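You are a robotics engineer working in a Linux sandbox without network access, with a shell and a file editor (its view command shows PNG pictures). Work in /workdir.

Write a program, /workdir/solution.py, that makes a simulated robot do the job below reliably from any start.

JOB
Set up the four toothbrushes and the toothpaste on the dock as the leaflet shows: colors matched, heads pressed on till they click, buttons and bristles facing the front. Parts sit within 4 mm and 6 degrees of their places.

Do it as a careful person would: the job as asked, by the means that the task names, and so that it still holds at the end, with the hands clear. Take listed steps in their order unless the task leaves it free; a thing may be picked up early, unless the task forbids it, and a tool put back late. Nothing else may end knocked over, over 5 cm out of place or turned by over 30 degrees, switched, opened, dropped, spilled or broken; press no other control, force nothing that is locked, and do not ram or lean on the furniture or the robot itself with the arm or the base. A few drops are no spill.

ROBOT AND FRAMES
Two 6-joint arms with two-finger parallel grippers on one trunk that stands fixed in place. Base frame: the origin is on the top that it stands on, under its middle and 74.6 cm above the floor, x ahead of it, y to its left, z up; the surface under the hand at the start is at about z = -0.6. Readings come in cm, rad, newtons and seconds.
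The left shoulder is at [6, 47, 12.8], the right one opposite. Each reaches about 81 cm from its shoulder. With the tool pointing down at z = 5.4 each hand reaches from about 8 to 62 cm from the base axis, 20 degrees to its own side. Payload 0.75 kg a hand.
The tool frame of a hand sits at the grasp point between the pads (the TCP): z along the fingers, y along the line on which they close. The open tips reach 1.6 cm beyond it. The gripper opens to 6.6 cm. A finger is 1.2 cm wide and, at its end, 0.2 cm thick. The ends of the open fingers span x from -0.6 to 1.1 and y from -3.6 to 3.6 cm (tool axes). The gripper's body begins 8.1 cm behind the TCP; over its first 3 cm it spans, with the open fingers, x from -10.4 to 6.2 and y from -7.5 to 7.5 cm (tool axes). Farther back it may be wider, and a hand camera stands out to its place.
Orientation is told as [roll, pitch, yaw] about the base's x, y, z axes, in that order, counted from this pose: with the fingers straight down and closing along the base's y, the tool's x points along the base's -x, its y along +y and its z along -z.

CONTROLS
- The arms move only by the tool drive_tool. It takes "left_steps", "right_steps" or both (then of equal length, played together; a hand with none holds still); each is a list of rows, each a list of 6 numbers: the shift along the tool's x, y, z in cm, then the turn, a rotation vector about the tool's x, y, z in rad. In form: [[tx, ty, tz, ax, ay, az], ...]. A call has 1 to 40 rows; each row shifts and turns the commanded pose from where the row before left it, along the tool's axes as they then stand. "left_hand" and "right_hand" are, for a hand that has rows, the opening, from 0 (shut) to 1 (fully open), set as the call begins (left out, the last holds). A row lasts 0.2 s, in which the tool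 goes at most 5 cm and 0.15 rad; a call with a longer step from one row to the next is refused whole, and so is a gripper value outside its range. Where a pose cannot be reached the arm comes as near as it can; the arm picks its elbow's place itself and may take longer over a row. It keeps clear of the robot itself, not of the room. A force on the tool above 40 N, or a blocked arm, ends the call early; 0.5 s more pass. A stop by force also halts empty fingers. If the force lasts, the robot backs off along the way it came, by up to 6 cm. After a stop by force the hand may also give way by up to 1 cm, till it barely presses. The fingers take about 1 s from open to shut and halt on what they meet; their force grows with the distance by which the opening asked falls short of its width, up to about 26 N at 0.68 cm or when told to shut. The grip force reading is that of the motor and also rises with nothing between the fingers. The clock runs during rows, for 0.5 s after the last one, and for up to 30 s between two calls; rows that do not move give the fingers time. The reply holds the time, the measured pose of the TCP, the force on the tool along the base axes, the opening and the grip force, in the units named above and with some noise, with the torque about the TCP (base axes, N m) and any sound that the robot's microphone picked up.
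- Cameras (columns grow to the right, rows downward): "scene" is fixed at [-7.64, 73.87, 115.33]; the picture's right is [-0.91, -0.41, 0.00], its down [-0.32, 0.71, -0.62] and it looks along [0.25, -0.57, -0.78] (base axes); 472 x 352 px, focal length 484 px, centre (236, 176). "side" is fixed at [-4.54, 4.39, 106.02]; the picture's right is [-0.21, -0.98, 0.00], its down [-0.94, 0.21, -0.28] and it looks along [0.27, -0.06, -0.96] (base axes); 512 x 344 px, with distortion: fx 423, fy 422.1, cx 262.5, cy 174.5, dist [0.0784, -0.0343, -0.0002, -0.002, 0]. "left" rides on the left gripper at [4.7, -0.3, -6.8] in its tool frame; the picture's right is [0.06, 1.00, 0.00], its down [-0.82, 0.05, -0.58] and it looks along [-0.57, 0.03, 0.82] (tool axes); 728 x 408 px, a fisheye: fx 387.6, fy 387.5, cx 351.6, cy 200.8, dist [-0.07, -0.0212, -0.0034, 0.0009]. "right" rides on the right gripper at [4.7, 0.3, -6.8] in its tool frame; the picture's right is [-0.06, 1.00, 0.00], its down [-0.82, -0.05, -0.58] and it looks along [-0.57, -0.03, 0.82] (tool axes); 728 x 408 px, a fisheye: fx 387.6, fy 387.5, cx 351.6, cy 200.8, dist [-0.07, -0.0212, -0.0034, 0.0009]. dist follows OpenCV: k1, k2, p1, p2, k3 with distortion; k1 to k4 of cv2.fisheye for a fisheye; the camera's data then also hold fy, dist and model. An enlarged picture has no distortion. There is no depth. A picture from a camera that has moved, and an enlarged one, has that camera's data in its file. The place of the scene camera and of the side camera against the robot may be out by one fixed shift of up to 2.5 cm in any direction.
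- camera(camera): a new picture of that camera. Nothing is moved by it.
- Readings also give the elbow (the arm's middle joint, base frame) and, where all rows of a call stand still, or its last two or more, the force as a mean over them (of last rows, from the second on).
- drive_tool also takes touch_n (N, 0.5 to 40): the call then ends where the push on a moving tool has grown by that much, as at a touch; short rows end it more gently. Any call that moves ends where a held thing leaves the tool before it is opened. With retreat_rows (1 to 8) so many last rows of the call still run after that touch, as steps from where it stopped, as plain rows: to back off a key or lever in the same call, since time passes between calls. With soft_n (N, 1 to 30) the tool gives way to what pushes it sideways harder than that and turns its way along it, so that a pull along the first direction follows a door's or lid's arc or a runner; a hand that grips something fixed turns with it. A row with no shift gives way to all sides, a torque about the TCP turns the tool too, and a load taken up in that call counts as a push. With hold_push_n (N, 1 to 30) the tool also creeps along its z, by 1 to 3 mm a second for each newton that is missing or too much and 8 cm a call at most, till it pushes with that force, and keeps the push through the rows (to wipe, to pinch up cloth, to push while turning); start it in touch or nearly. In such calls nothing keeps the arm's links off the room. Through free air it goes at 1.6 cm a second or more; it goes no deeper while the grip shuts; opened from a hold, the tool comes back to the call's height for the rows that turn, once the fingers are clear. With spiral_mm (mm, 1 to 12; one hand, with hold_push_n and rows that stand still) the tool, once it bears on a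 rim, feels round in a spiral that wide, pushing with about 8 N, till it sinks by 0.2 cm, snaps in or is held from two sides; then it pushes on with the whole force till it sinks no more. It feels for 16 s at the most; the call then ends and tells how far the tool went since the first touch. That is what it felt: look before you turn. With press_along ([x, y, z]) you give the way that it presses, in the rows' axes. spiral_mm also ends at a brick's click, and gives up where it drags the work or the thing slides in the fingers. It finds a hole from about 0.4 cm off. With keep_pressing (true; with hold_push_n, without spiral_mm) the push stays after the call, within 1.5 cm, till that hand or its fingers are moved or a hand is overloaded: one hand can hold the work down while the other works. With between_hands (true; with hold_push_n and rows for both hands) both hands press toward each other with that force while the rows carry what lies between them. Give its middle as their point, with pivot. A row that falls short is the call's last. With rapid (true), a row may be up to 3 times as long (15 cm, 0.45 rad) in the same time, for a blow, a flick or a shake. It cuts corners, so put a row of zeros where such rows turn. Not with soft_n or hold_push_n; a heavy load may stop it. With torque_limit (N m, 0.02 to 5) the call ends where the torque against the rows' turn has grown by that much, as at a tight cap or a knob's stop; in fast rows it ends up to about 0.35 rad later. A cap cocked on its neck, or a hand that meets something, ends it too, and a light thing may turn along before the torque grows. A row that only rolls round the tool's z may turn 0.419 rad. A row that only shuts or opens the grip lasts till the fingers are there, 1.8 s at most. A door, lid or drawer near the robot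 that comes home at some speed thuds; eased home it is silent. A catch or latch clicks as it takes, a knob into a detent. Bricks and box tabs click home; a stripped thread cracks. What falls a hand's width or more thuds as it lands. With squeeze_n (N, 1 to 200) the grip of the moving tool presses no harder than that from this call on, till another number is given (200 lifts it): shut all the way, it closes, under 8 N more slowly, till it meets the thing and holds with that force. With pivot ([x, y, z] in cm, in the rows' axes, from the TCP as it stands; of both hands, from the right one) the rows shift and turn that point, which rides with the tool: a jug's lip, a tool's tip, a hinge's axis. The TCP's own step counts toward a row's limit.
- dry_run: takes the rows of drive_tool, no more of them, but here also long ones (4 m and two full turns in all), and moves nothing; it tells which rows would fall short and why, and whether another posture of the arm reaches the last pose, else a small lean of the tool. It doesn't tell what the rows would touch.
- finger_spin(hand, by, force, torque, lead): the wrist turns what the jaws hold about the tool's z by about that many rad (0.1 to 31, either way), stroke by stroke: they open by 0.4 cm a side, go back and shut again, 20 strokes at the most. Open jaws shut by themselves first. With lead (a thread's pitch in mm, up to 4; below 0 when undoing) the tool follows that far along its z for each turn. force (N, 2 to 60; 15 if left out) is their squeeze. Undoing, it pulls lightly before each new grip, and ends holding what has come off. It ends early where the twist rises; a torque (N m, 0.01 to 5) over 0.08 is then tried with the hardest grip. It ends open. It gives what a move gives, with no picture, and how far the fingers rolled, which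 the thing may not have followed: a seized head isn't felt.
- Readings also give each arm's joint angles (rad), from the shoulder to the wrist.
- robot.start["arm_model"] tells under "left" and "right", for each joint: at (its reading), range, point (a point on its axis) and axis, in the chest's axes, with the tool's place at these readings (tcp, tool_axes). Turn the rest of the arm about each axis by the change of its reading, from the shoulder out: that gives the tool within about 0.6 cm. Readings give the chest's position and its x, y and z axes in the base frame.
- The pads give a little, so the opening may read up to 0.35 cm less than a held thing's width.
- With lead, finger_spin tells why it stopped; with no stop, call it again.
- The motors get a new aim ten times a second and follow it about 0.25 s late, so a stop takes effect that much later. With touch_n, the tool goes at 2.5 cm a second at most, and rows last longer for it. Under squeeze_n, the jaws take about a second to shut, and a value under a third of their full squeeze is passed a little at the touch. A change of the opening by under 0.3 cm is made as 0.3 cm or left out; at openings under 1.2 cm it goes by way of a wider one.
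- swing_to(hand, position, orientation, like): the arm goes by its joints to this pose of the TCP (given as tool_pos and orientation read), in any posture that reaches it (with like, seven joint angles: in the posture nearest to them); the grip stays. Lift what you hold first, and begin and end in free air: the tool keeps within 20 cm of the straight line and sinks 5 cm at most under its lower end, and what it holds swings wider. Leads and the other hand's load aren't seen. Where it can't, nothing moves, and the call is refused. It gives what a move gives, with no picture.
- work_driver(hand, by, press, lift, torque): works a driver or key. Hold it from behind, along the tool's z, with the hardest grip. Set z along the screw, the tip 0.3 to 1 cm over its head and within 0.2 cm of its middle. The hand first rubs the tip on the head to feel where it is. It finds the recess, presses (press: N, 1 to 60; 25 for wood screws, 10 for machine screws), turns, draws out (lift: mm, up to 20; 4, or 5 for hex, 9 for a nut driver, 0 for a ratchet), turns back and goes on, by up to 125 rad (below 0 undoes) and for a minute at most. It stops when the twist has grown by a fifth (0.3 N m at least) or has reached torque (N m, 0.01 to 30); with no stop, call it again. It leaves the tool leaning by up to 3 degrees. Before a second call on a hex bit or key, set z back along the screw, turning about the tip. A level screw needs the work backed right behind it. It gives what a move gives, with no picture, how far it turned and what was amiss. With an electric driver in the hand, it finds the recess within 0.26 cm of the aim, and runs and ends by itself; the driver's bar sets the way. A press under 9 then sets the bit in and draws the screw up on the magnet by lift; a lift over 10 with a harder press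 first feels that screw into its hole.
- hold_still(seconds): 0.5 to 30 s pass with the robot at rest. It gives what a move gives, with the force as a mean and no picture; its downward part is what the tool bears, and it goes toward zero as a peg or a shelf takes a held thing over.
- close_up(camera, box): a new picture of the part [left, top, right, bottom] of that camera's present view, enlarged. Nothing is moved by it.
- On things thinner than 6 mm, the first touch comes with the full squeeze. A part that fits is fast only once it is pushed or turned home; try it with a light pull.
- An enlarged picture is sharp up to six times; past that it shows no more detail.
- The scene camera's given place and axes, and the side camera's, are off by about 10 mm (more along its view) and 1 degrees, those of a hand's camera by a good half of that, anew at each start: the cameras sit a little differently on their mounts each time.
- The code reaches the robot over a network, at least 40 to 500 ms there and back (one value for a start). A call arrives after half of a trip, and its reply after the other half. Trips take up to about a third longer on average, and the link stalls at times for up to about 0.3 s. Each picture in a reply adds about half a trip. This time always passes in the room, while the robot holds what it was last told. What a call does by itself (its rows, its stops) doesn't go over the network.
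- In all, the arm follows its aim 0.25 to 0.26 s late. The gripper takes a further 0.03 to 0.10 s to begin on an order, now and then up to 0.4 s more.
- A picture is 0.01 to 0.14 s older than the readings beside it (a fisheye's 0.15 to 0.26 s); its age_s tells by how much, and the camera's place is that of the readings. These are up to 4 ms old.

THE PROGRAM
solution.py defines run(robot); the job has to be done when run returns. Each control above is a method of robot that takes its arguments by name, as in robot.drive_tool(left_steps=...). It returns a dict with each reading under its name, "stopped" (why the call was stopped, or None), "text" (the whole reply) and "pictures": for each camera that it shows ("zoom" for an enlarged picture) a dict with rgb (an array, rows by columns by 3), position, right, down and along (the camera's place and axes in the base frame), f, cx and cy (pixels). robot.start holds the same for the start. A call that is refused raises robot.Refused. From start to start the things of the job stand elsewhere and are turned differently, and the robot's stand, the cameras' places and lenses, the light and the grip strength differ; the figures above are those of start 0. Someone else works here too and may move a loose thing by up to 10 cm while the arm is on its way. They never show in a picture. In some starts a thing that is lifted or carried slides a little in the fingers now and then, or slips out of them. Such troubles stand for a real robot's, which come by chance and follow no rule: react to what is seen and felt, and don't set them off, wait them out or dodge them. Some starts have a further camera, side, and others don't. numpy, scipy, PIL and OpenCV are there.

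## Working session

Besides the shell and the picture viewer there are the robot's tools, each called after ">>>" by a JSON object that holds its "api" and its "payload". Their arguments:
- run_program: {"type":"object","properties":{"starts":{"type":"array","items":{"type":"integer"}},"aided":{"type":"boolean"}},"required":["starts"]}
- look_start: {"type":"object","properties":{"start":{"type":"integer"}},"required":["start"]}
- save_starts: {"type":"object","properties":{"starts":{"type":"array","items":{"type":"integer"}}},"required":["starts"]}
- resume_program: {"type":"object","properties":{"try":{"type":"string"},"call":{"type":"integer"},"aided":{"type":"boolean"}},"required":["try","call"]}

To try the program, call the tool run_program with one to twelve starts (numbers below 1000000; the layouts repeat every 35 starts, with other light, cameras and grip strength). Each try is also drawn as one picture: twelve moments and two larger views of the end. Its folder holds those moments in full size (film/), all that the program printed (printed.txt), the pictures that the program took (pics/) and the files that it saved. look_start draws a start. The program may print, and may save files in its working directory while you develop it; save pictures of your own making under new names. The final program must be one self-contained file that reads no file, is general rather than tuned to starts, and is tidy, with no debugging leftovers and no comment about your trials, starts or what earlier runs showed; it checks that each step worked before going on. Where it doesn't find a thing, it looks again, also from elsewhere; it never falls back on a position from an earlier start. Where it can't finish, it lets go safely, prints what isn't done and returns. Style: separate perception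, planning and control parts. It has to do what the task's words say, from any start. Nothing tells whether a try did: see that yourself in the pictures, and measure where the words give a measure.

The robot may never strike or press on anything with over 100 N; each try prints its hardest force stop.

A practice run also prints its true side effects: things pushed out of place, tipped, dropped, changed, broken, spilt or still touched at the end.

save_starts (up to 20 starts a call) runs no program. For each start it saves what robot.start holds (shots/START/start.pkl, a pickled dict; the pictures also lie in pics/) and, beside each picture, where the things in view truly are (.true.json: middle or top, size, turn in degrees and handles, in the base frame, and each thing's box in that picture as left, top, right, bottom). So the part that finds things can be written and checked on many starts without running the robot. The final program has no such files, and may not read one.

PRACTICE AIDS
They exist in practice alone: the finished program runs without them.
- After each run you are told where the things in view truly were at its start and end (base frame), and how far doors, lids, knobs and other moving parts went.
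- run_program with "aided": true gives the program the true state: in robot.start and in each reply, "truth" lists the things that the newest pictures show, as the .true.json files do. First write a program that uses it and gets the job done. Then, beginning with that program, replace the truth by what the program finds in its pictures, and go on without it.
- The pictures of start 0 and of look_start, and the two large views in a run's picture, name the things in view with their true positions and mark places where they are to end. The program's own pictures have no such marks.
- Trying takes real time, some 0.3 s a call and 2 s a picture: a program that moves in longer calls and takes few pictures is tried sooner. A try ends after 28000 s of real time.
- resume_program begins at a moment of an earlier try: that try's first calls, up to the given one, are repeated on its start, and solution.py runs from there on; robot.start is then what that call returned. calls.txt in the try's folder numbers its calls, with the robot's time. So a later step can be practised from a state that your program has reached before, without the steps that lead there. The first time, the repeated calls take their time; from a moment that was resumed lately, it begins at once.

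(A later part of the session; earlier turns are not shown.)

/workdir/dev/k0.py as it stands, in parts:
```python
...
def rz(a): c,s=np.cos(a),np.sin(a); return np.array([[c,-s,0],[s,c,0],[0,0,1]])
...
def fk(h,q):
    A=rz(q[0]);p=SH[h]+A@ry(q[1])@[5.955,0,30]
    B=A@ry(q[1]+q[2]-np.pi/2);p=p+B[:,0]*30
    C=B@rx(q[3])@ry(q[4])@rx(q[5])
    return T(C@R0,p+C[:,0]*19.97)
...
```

View /workdir/view/a.png

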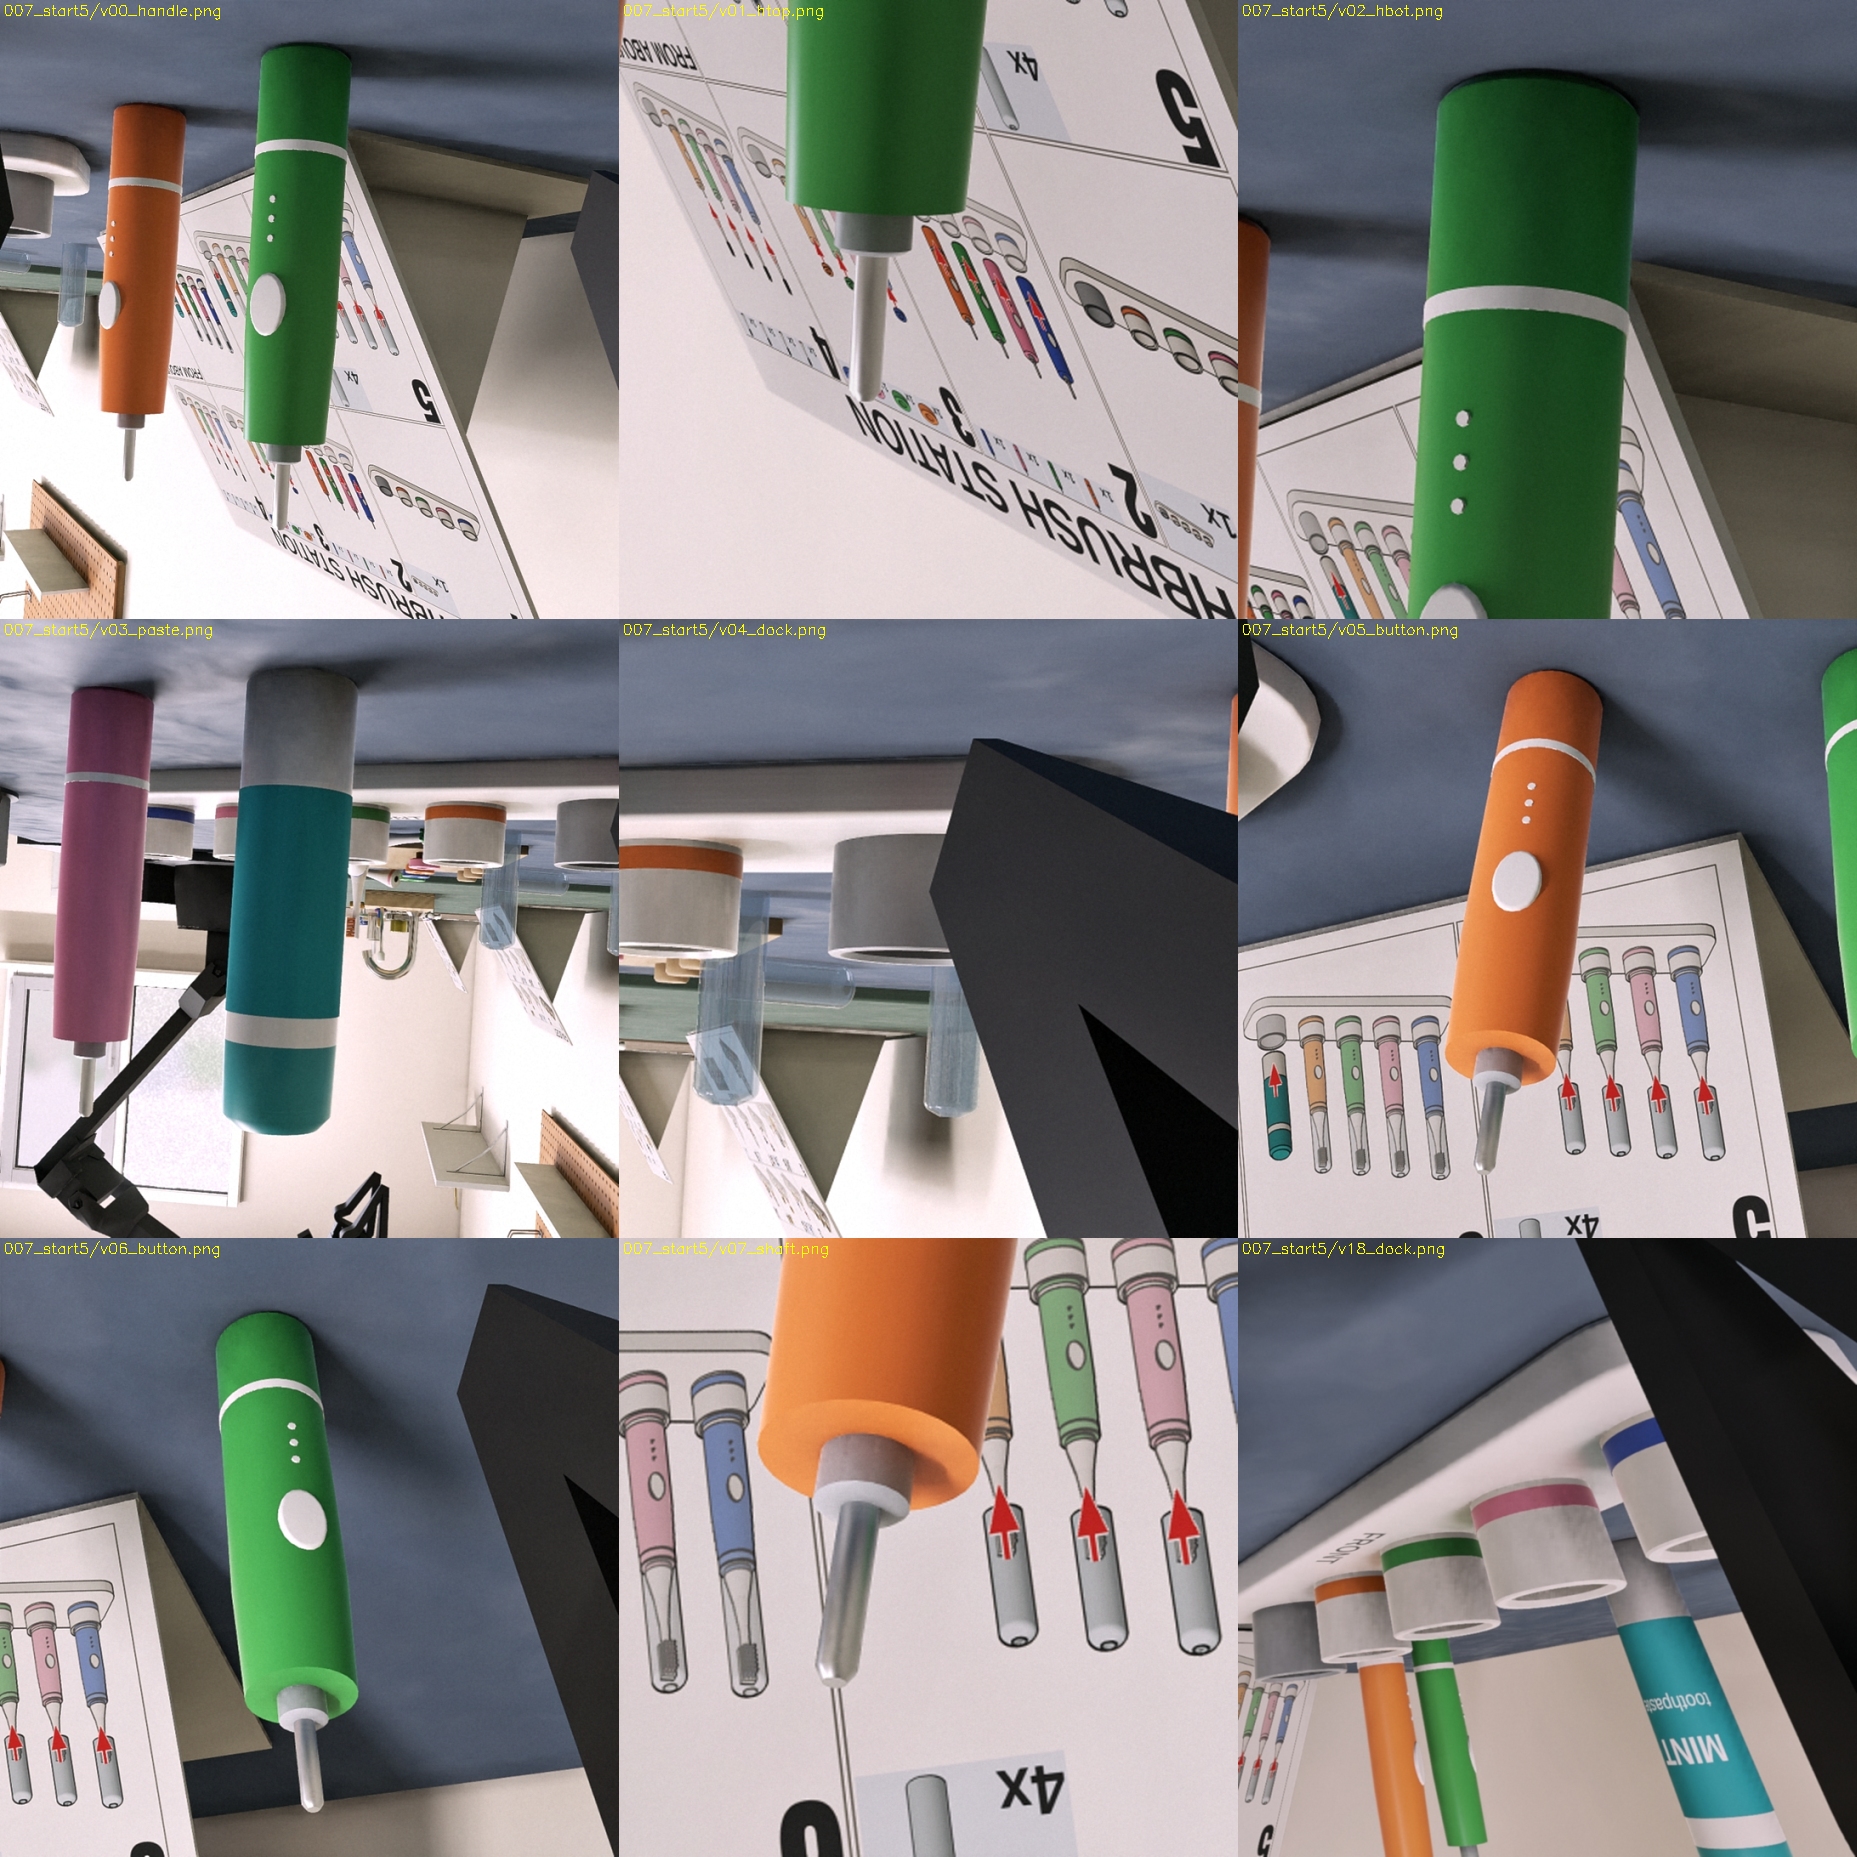

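View /workdir/view/b.png

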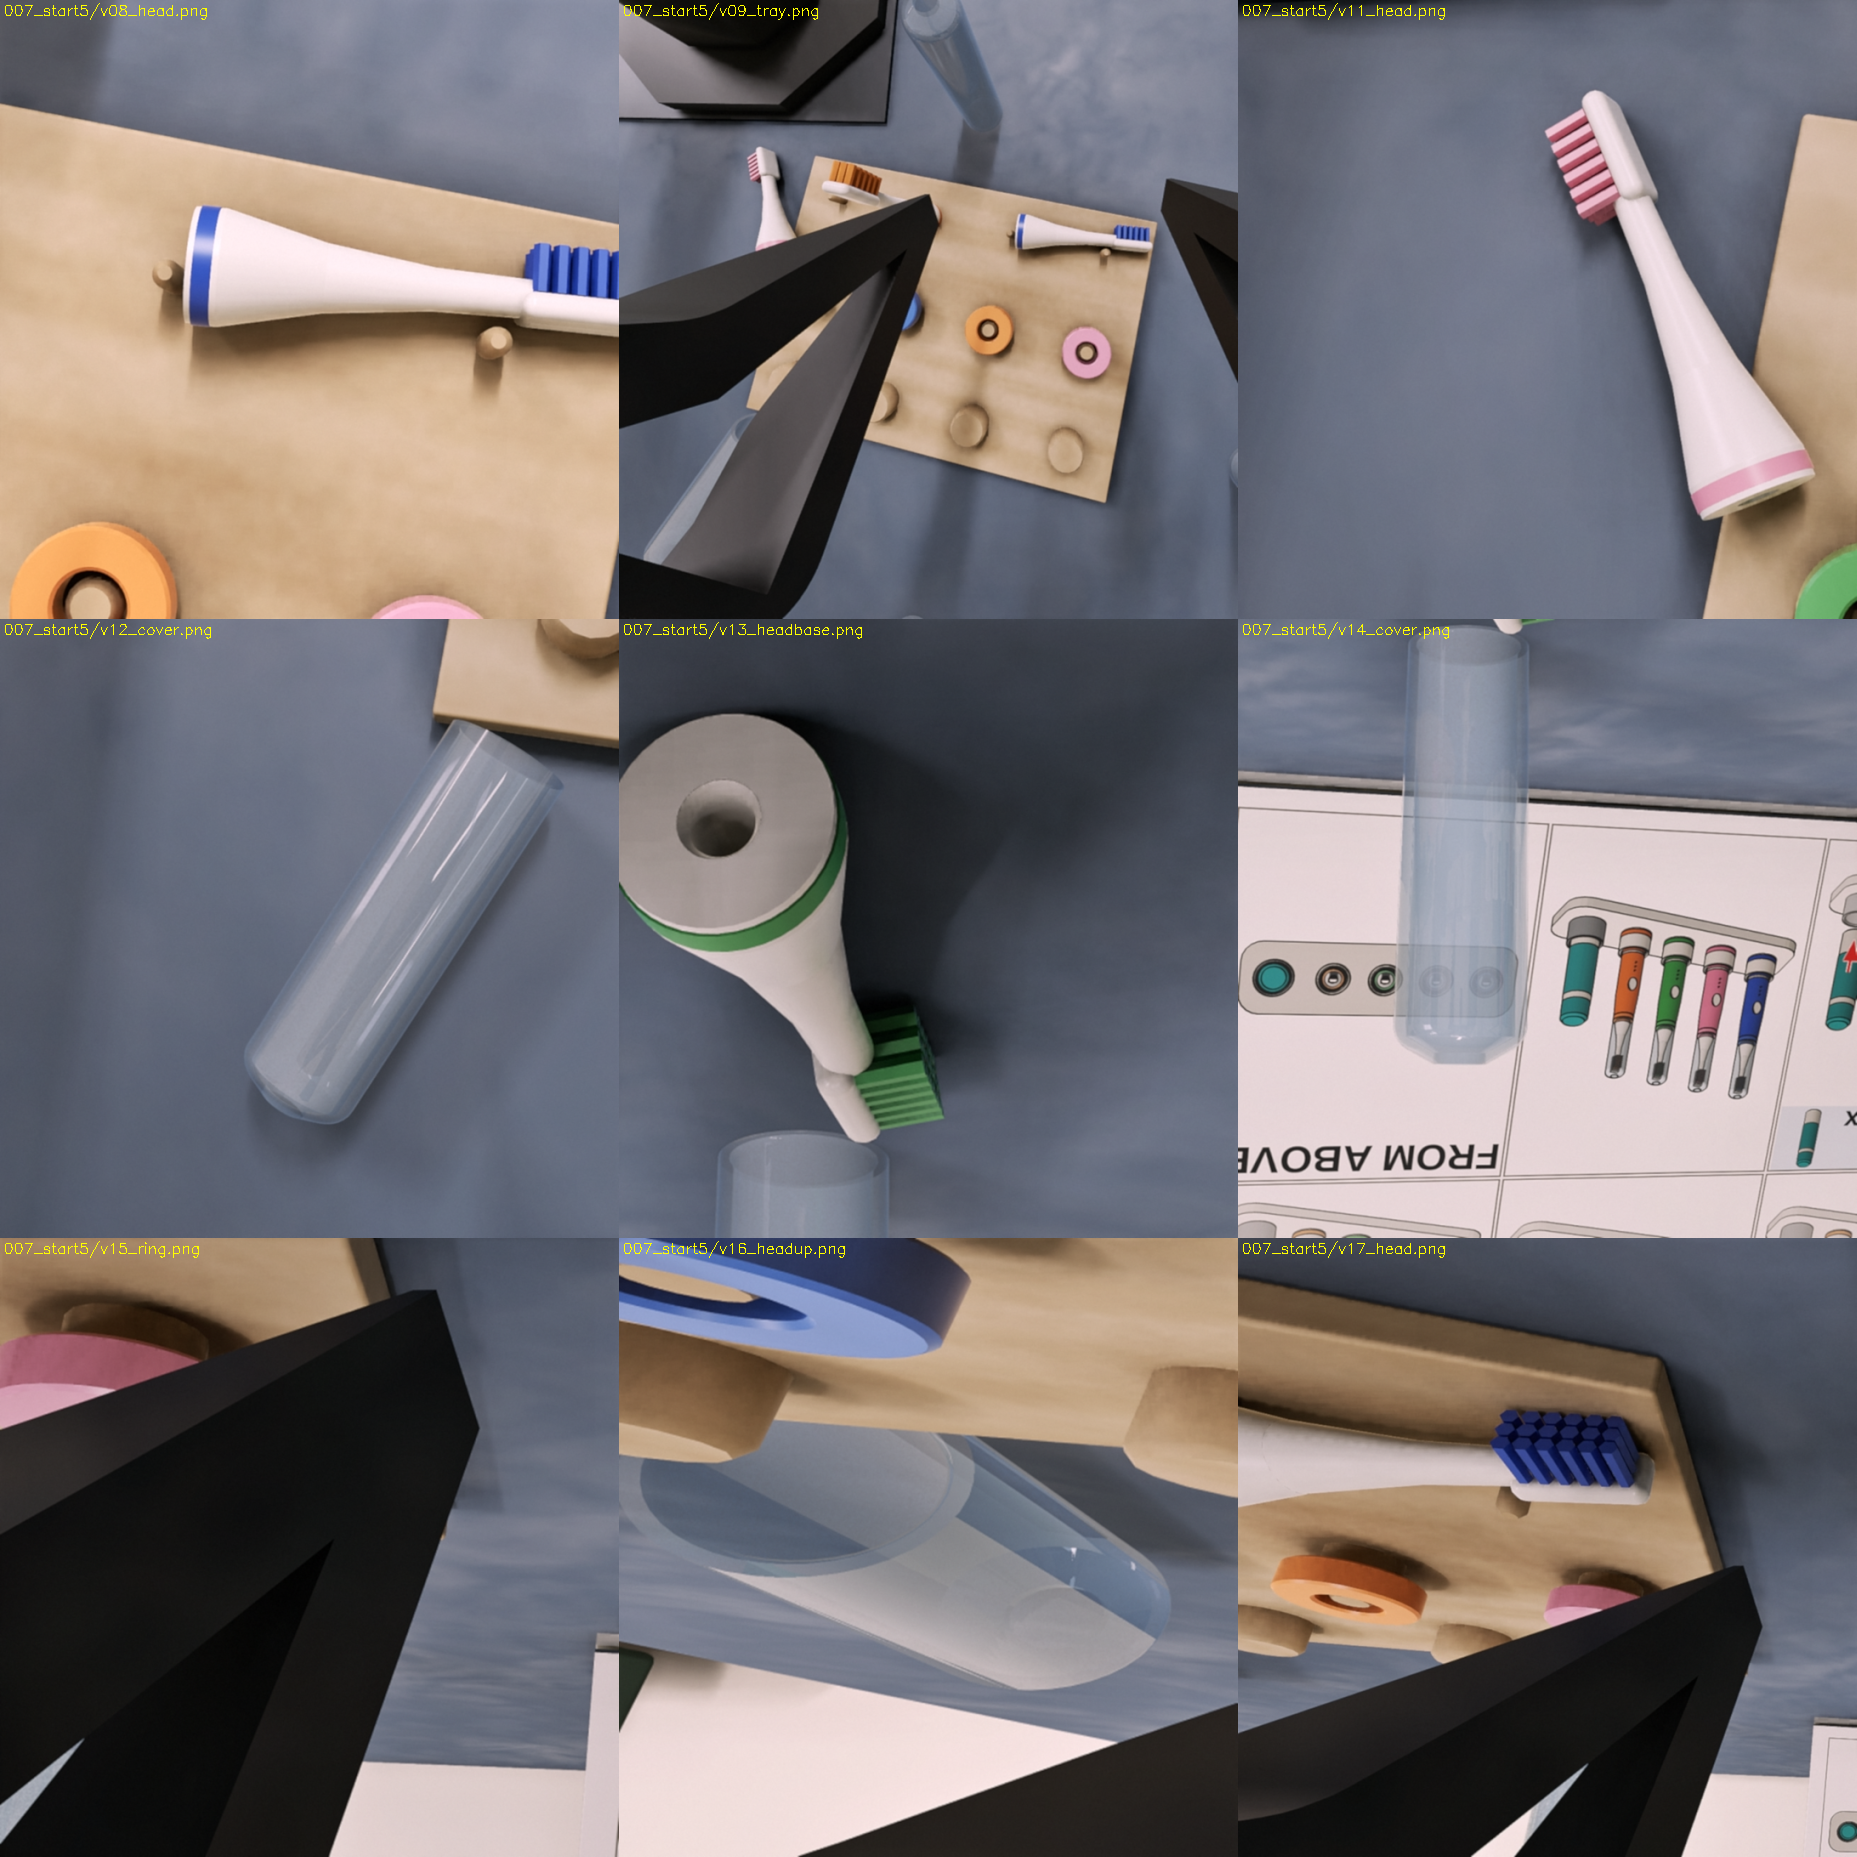

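View /workdir/view/c.png

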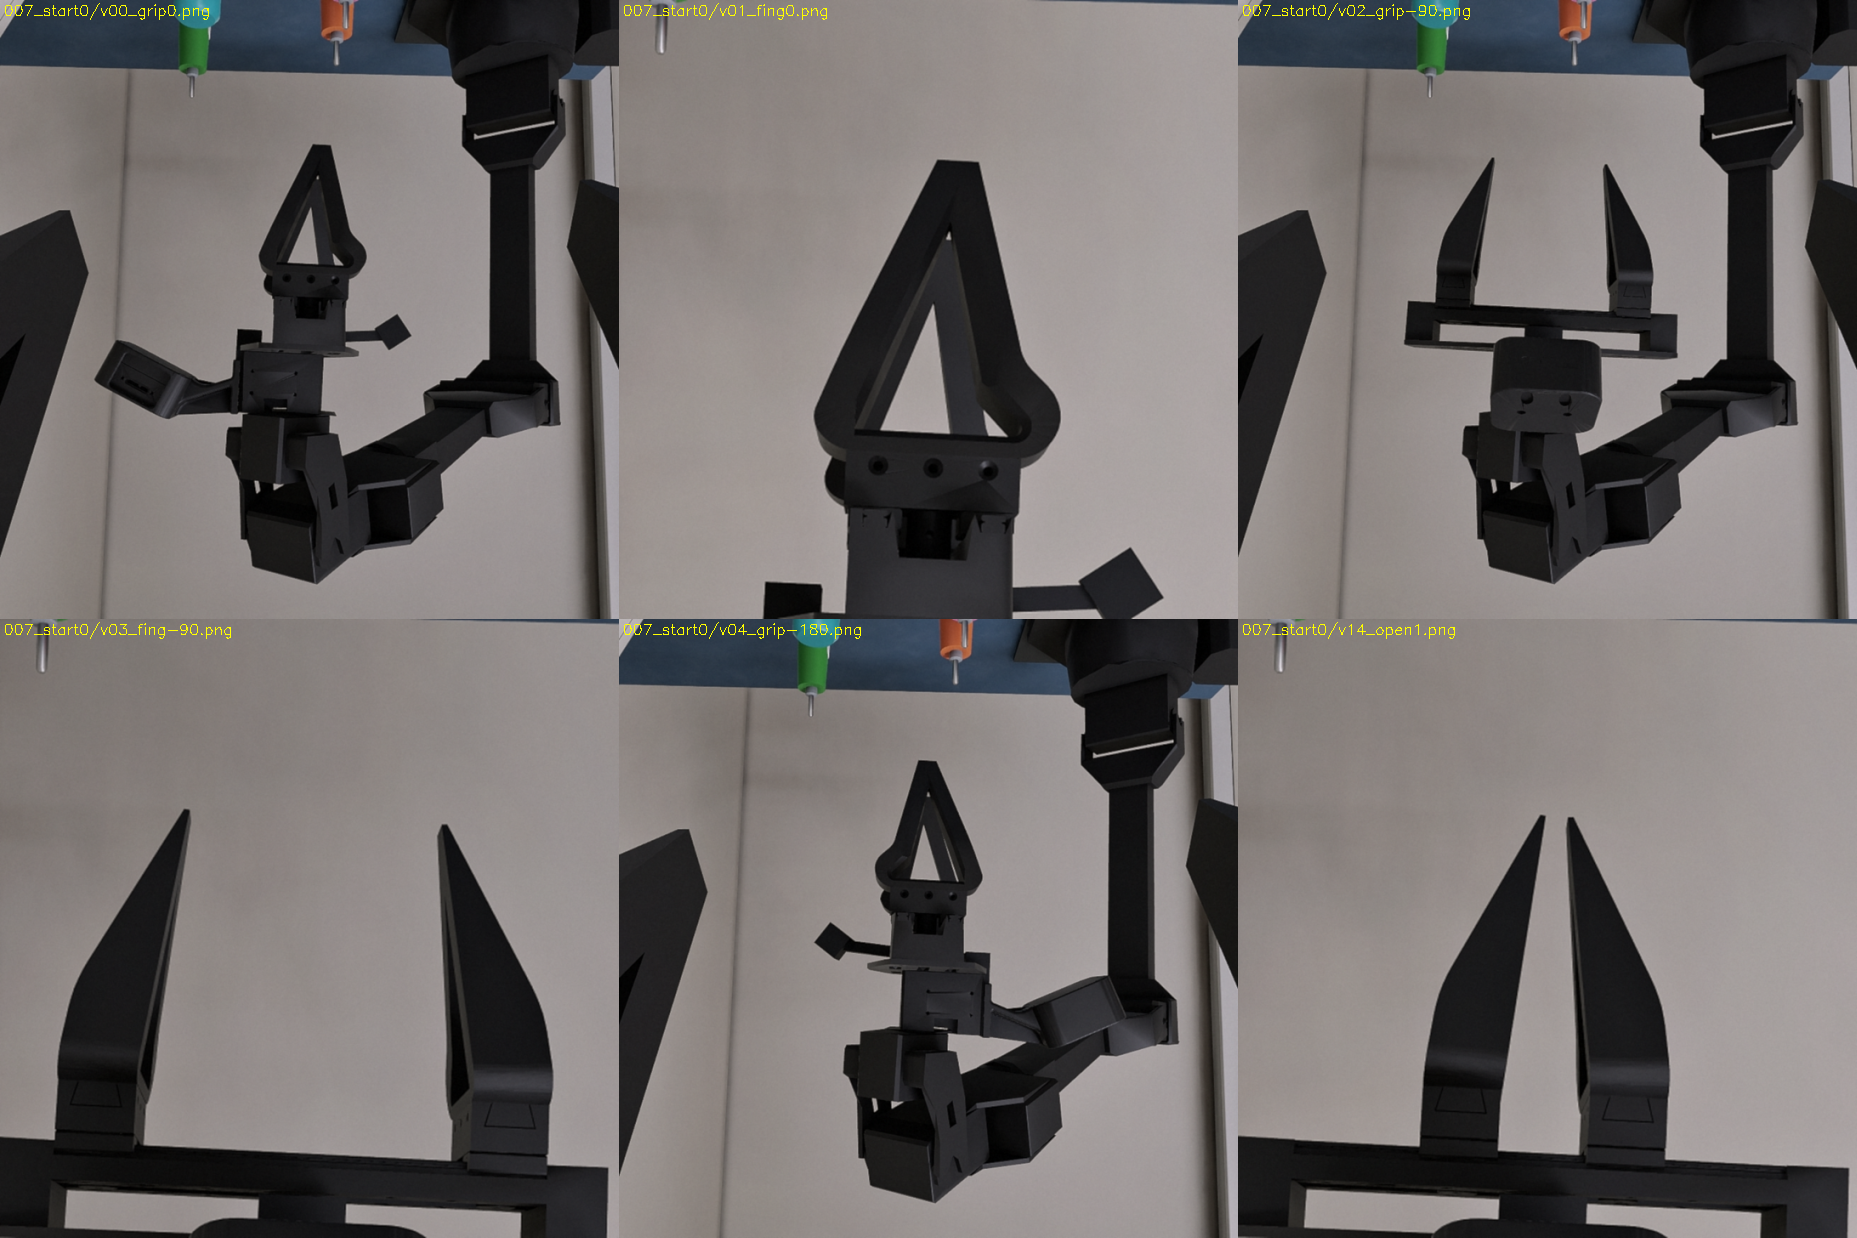

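>>> {"api": "run_program", "payload": {"starts": [10,23], "aided": true}}

```text
start 10: the program ran to its end; ended at 334 s after 238 calls; force stops 0; side effects: none; picture: runs/008_start10/film.png
truly, at the start (base frame, cm): charging dock middle [37.7, 7.0, 1.3], turned -92.0 degrees; toothbrush handle middle [25.5, 34.1, 6.7], turned -116.0 degrees; marker ring middle [31.4, -27.3, 0.9], turned -96.0 degrees; head cover middle [24.0, 5.6, 3.4], turned -21.0 degrees; toothbrush handle middle [28.7, 22.5, 6.7], turned -63.0 degrees; marker ring middle [32.5, -16.4, 0.9], turned -96.0 degrees; head cover middle [54.3, -28.4, 3.4], turned 23.0 degrees; toothbrush handle middle [51.8, 40.9, 6.7], turned -117.0 degrees; marker ring middle [30.8, -32.8, 0.9], turned -96.0 degrees; head cover middle [46.4, -9.7, 3.4], turned 145.0 degrees; toothbrush handle middle [32.4, 33.1, 6.7], turned -122.0 degrees; marker ring middle [31.9, -21.8, 0.9], turned -96.0 degrees; head cover middle [8.5, 0.0, 3.4], turned 152.0 degrees; toothpaste dispenser middle [12.9, 14.5, 6.3], turned -3.0 degrees; brush head middle [28.7, -19.3, 0.8], turned 67.0 degrees; brush head middle [25.1, -44.6, 0.0], turned -16.0 degrees
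truly, at the end (base frame, cm): charging dock middle [37.7, 7.0, 1.3], turned -92.0 degrees; toothbrush handle middle [25.5, 34.1, 6.7], turned -116.0 degrees; marker ring middle [31.4, -27.3, 0.9], turned -96.0 degrees; head cover middle [24.0, 5.6, 3.4], turned -21.0 degrees; toothbrush handle middle [28.7, 22.5, 6.7], turned -63.0 degrees; marker ring middle [32.5, -16.4, 0.9], turned -96.0 degrees; head cover middle [54.3, -28.4, 3.4], turned 23.0 degrees; toothbrush handle middle [51.8, 40.9, 6.7], turned -117.0 degrees; marker ring middle [30.8, -32.8, 0.9], turned -96.0 degrees; head cover middle [46.4, -9.7, 3.4], turned 145.0 degrees; toothbrush handle middle [32.4, 33.1, 6.7], turned -122.0 degrees; marker ring middle [31.9, -21.8, 0.9], turned -96.0 degrees; head cover middle [8.5, 0.0, 3.4], turned 152.0 degrees; toothpaste dispenser middle [12.9, 14.5, 6.3], turned -3.0 degrees; brush head middle [28.7, -19.3, 0.8], turned 67.0 degrees; brush head middle [25.1, -44.6, 0.0], turned -16.0 degrees

start 23: the program ran to its end; ended at 366 s after 238 calls; force stops 0; side effects: none; picture: runs/008_start23/film.png
truly, at the start (base frame, cm): charging dock middle [37.1, 3.0, 1.3], turned 96.0 degrees; toothbrush handle middle [33.2, 24.0, 6.7], turned -56.0 degrees; marker ring middle [33.6, -34.0, 0.9], turned -105.0 degrees; head cover middle [14.5, -8.9, 3.4], turned -179.0 degrees; toothbrush handle middle [21.7, 22.7, 6.7], turned -118.0 degrees; marker ring middle [36.5, -23.4, 0.9], turned -105.0 degrees; head cover middle [17.7, -14.7, 3.4], turned -37.0 degrees; toothbrush handle middle [25.5, 32.5, 6.7], turned -76.0 degrees; marker ring middle [32.2, -39.4, 0.9], turned -105.0 degrees; head cover middle [48.4, -14.2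, 3.4], turned -104.0 degrees; toothbrush handle middle [35.1, 33.8, 6.7], turned -102.0 degrees; marker ring middle [35.0, -28.7, 0.9], turned -105.0 degrees; head cover middle [52.0, -20.0, 3.4], turned 61.0 degrees; toothpaste dispenser middle [46.3, 17.5, 6.3], turned -3.0 degrees; brush head middle [29.7, -27.3, 3.8], turned -105.0 degrees; brush head middle [28.9, -35.9, 0.7], turned 51.0 degrees
truly, at the end (base frame, cm): charging dock middle [37.1, 3.0, 1.3], turned 96.0 degrees; toothbrush handle middle [33.2, 24.0, 6.7], turned -56.0 degrees; marker ring middle [33.6, -34.0, 0.9], turned -105.0 degrees; head cover middle [14.5, -8.9, 3.4], turned -179.0 degrees; toothbrush handle middle [21.7, 22.7, 6.7], turned -118.0 degrees; marker ring middle [36.5, -23.4, 0.9], turned -105.0 degrees; head cover middle [17.7, -14.7, 3.4], turned -37.0 degrees; toothbrush handle middle [25.5, 32.5, 6.7], turned -76.0 degrees; marker ring middle [32.2, -39.4, 0.9], turned -105.0 degrees; head cover middle [48.4, -14.2, 3.4], turned -104.0 degrees; toothbrush handle middle [35.1, 33.8, 6.7], turned -102.0 degrees; marker ring middle [35.0, -28.7, 0.9], turned -105.0 degrees; head cover middle [52.0, -20.0, 3.4], turned 61.0 degrees; toothpaste dispenser middle [46.3, 17.5, 6.3], turned -3.0 degrees; brush head middle [29.7, -27.3, 3.8], turned -105.0 degrees; brush head middle [28.9, -35.9, 0.7], turned 51.0 degrees
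```

```bash
cd /workdir; python3 - <<'E'
import sys; sys.path.insert(0,'dev')
from k0 import *
np.set_printoptions(precision=1,suppress=True,linewidth=160)
for s in (10,23):
    L=pickle.load(open(f'runs/008_start{s}/log.pkl','rb'))['log']
    if s==10:
      for l in L[8:40]:
        print((l['cmd']-L[0]['cmd'])[:2]*1e3,(l['q2']-l['cmd'])*1e3,l['f'])
    for tag in ('dither','dither2','approach','direct','swing'):
        E=np.array([l['q2']-l['cmd'] for l in L if l['tag']==tag])*1e3
        P=np.array([(fk('right',l['q2'])-fk('right',l['cmd']))[:3,3] for l in L if l['tag']==tag])*10@rz(np.radians(60))
        F=np.array([l['f'] for l in L if l['tag']==tag])
        D=np.array([l['q2']-l['q'] for l in L if l['tag']==tag])*1e3
        print(tag,E.mean(0),E.std(0),'mm',P.mean(0),P.std(0),'F',F.mean(0),F.std(0),'creep',np.sqrt((D**2).mean(0)))
E
```

```text
[12. 24.] [-2.8  5.7 10.2  6.2 -1.8 -6.9] [-0.5, 0.6, 3.9]
[13.5 27. ] [-2.3  2.7  7.2 -0.8 -3.8 -3.9] [0.2, -3.2, 2.5]
[15. 30.] [-1.8  2.7  4.2  4.2  1.2 -2.9] [-0.7, -1.4, 1.2]
[16.5 33. ] [-2.3  3.7  6.2  2.2 -0.8  0.1] [0.4, -1.0, 2.8]
[18. 36.] [-1.8  3.7  3.2  0.2 -0.8  2.1] [-0.6, -1.4, 2.8]
[19.5 39. ] [-1.3  6.7  0.2 -1.8 -1.8  3.1] [1.0, -1.2, 3.4]
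[21. 42.] [ 0.2  6.7  1.2  1.2  3.2 -3.9] [-1.7, -3.5, 0.5]
[22.5 45. ] [-1.3  5.7 -0.8 -0.8  3.2 -5.9] [0.6, 0.2, 2.9]
[21. 42.] [0.2 8.7 4.2 0.2 5.2 1.1] [1.6, 1.9, 4.6]
[19.5 39. ] [ 1.7 11.7  4.2  2.2  7.2  3.1] [1.4, 0.8, 1.9]
[18. 36.] [ 0.2 14.7  7.2  9.2  6.2 -8.9] [-0.5, 0.9, 1.1]
[16.5 33. ] [ 1.7 17.7 10.2  7.2  4.2 -7.9] [-0.2, -2.0, -2.0]
[15. 30.] [ 3.2 20.7  6.2  9.2 10.2 -7.9] [-0.8, -1.1, -2.1]
[13.5 27. ] [ 4.7 23.7  9.2 -0.8 12.2  4.1] [-1.4, -1.8, -3.8]
[12. 24.] [ 2.2 26.7  6.2  3.2 12.2  1.1] [2.1, 5.8, -2.1]
[10.5 21. ] [ 3.7 27.7  9.2  3.2  3.2  1.1] [2.9, 6.7, -4.2]
[ 9. 18.] [ 5.2 30.7 12.2  2.2  7.2  2.1] [0.5, 2.1, -5.7]
[ 7.5 15. ] [ 3.7 30.7 12.2  2.2  7.2  0.1] [0.8, 2.7, -5.6]
[ 6. 12.] [ 3.2 33.7  8.2  4.2  9.2 -0.9] [0.6, 2.1, -5.6]
[4.5 9. ] [ 2.7 32.7 11.2  6.2 10.2 -0.9] [1.7, 6.5, -3.4]
[3. 6.] [ 1.2 32.7 10.2  8.2  5.2 -3.9] [3.1, 7.4, -3.2]
[1.5 3. ] [ 2.7 31.7 12.2  1.2  3.2 -1.9] [4.5, 9.4, -1.4]
[0. 0.] [ 2.2 32.7 15.2  3.2  0.2  0.1] [3.6, 8.6, -2.6]
[-1.5 -3. ] [ 1.7 32.7 11.2  5.2  4.2 -1.9] [3.4, 8.1, -2.3]
[0. 0.] [ 0.2 29.7  8.2  7.2 -1.8 -4.9] [3.2, 7.5, -3.2]
[1.5 3. ] [-1.3 26.7  5.2 -1.8  1.2  5.1] [4.9, 8.2, -0.1]
[3. 6.] [-2.8 23.7  5.2  3.2  3.2 -5.9] [2.7, 4.3, -3.8]
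[4.5 9. ] [-4.3 20.7  6.2  2.2  1.2 -5.9] [2.5, 4.2, -0.3]
[ 6. 12.] [-3.8 17.7  3.2  0.2  1.2 -5.9] [2.1, 3.0, 0.1]
[ 7.5 15. ] [-5.3 14.7  1.2  0.2  4.2 -2.9] [1.7, 2.5, 0.3]
[ 9. 18.] [-4.8 11.7 -1.8 -1.8  0.2 -2.9] [0.4, -0.1, 1.6]
[10.5 21. ] [-4.3  8.7 -0.8  1.2  2.2  0.1] [1.1, 0.6, 3.6]
dither [ 0.4 19.7  8.3 -0.1  3.5 -0.5] [1.7 3.2 5.2 3.6 3.6 4.6] mm [ -0.5   0.1 -14.5] [0.9 0.9 2.4] F [ 1.2  2.  -1.3] [2.9 6.4 2.8] creep [0.  0.  0.3 0.5 0.9 1.1]
dither2 [-0.4 15.6 11.4  1.3  0.2 -3.1] [2.1 4.9 4.2 4.5 3.2 5.2] mm [ -0.9  -0.1 -13.2] [0.9 1.  2.6] F [ 1.   2.  -0.8] [2.4 5.5 2.5] creep [0.  0.  0.  2.5 1.1 2.4]
approach [-0.8  0.1  8.5 -3.9 -1.5  1.5] [2.9 2.8 2.8 4.8 2.9 5.2] mm [-1.3 -1.  -3.3] [0.7 1.1 1.3] F [-0.3 -1.7  2. ] [1.  1.8 1.5] creep [0.6 0.3 0.5 1.3 1.  0.7]
direct [-0.3  9.4  9.5  2.2  2.8 -3.7] [3.2 6.8 5.2 4.7 4.5 4.8] mm [-1.5 -0.1 -9.4] [1.5 1.6 4.2] F [0.5 1.1 0.5] [3.3 6.4 2.7] creep [0.7 0.  0.5 0.9 1.4 0.5]
swing [-0.4 17.1 12.3  2.7  1.4 -0.8] [3.2 8.9 4.2 3.1 5.  4.3] mm [ -1.2   0.  -14.6] [1.1 1.6 5.4] F [-0.  -0.5 -1.5] [2.2 4.4 2.4] creep [0. 0. 0. 0. 0. 0.]
dither [-0.3 20.7  8.7  1.9  2.  -2.1] [1.4 4.7 3.  2.5 2.9 3.1] mm [ -0.3   0.  -15. ] [1.  0.9 2.2] F [ 1.6  3.2 -1. ] [1.9 4.  1.9] creep [0.  0.  0.  0.7 1.1 0.7]
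dither2 [ 0.4 14.7  9.8 -0.7  1.  -1.2] [2.3 3.2 4.3 4.1 2.3 4.7] mm [ -0.8   0.  -12.1] [1.1 1.2 1.5] F [ 1.2  2.4 -0.2] [2.7 5.6 2.4] creep [0.9 0.  0.  1.7 1.1 1.1]
approach [-1.4  0.7  7.2 -0.2 -1.2 -3.2] [1.9 2.7 4.6 3.7 2.5 4.5] mm [-1.1 -0.8 -3.3] [1.  0.8 1.1] F [ 0.3 -0.   3.4] [1.2 2.4 1.6] creep [0.6 0.9 1.1 1.1 1.4 0.6]
direct [2.1 9.4 7.8 0.2 2.6 0.8] [1.8 6.3 6.4 3.1 4.1 3.9] mm [-1.1  1.  -8.6] [1.5 0.9 3.5] F [0.8 1.7 1.4] [2.8 5.7 2.1] creep [0.5 0.5 0.  1.4 1.8 1.9]
swing [-0.4 17.5 11.   1.8  2.7 -0.9] [2.  8.2 4.7 3.7 3.6 5.2] mm [ -1.1  -0.1 -14.4] [1.2 1.  5.3] F [-0.8 -1.4 -2.8] [2.3 5.2 3.1] creep [0. 0. 0. 0. 0. 0.]
```

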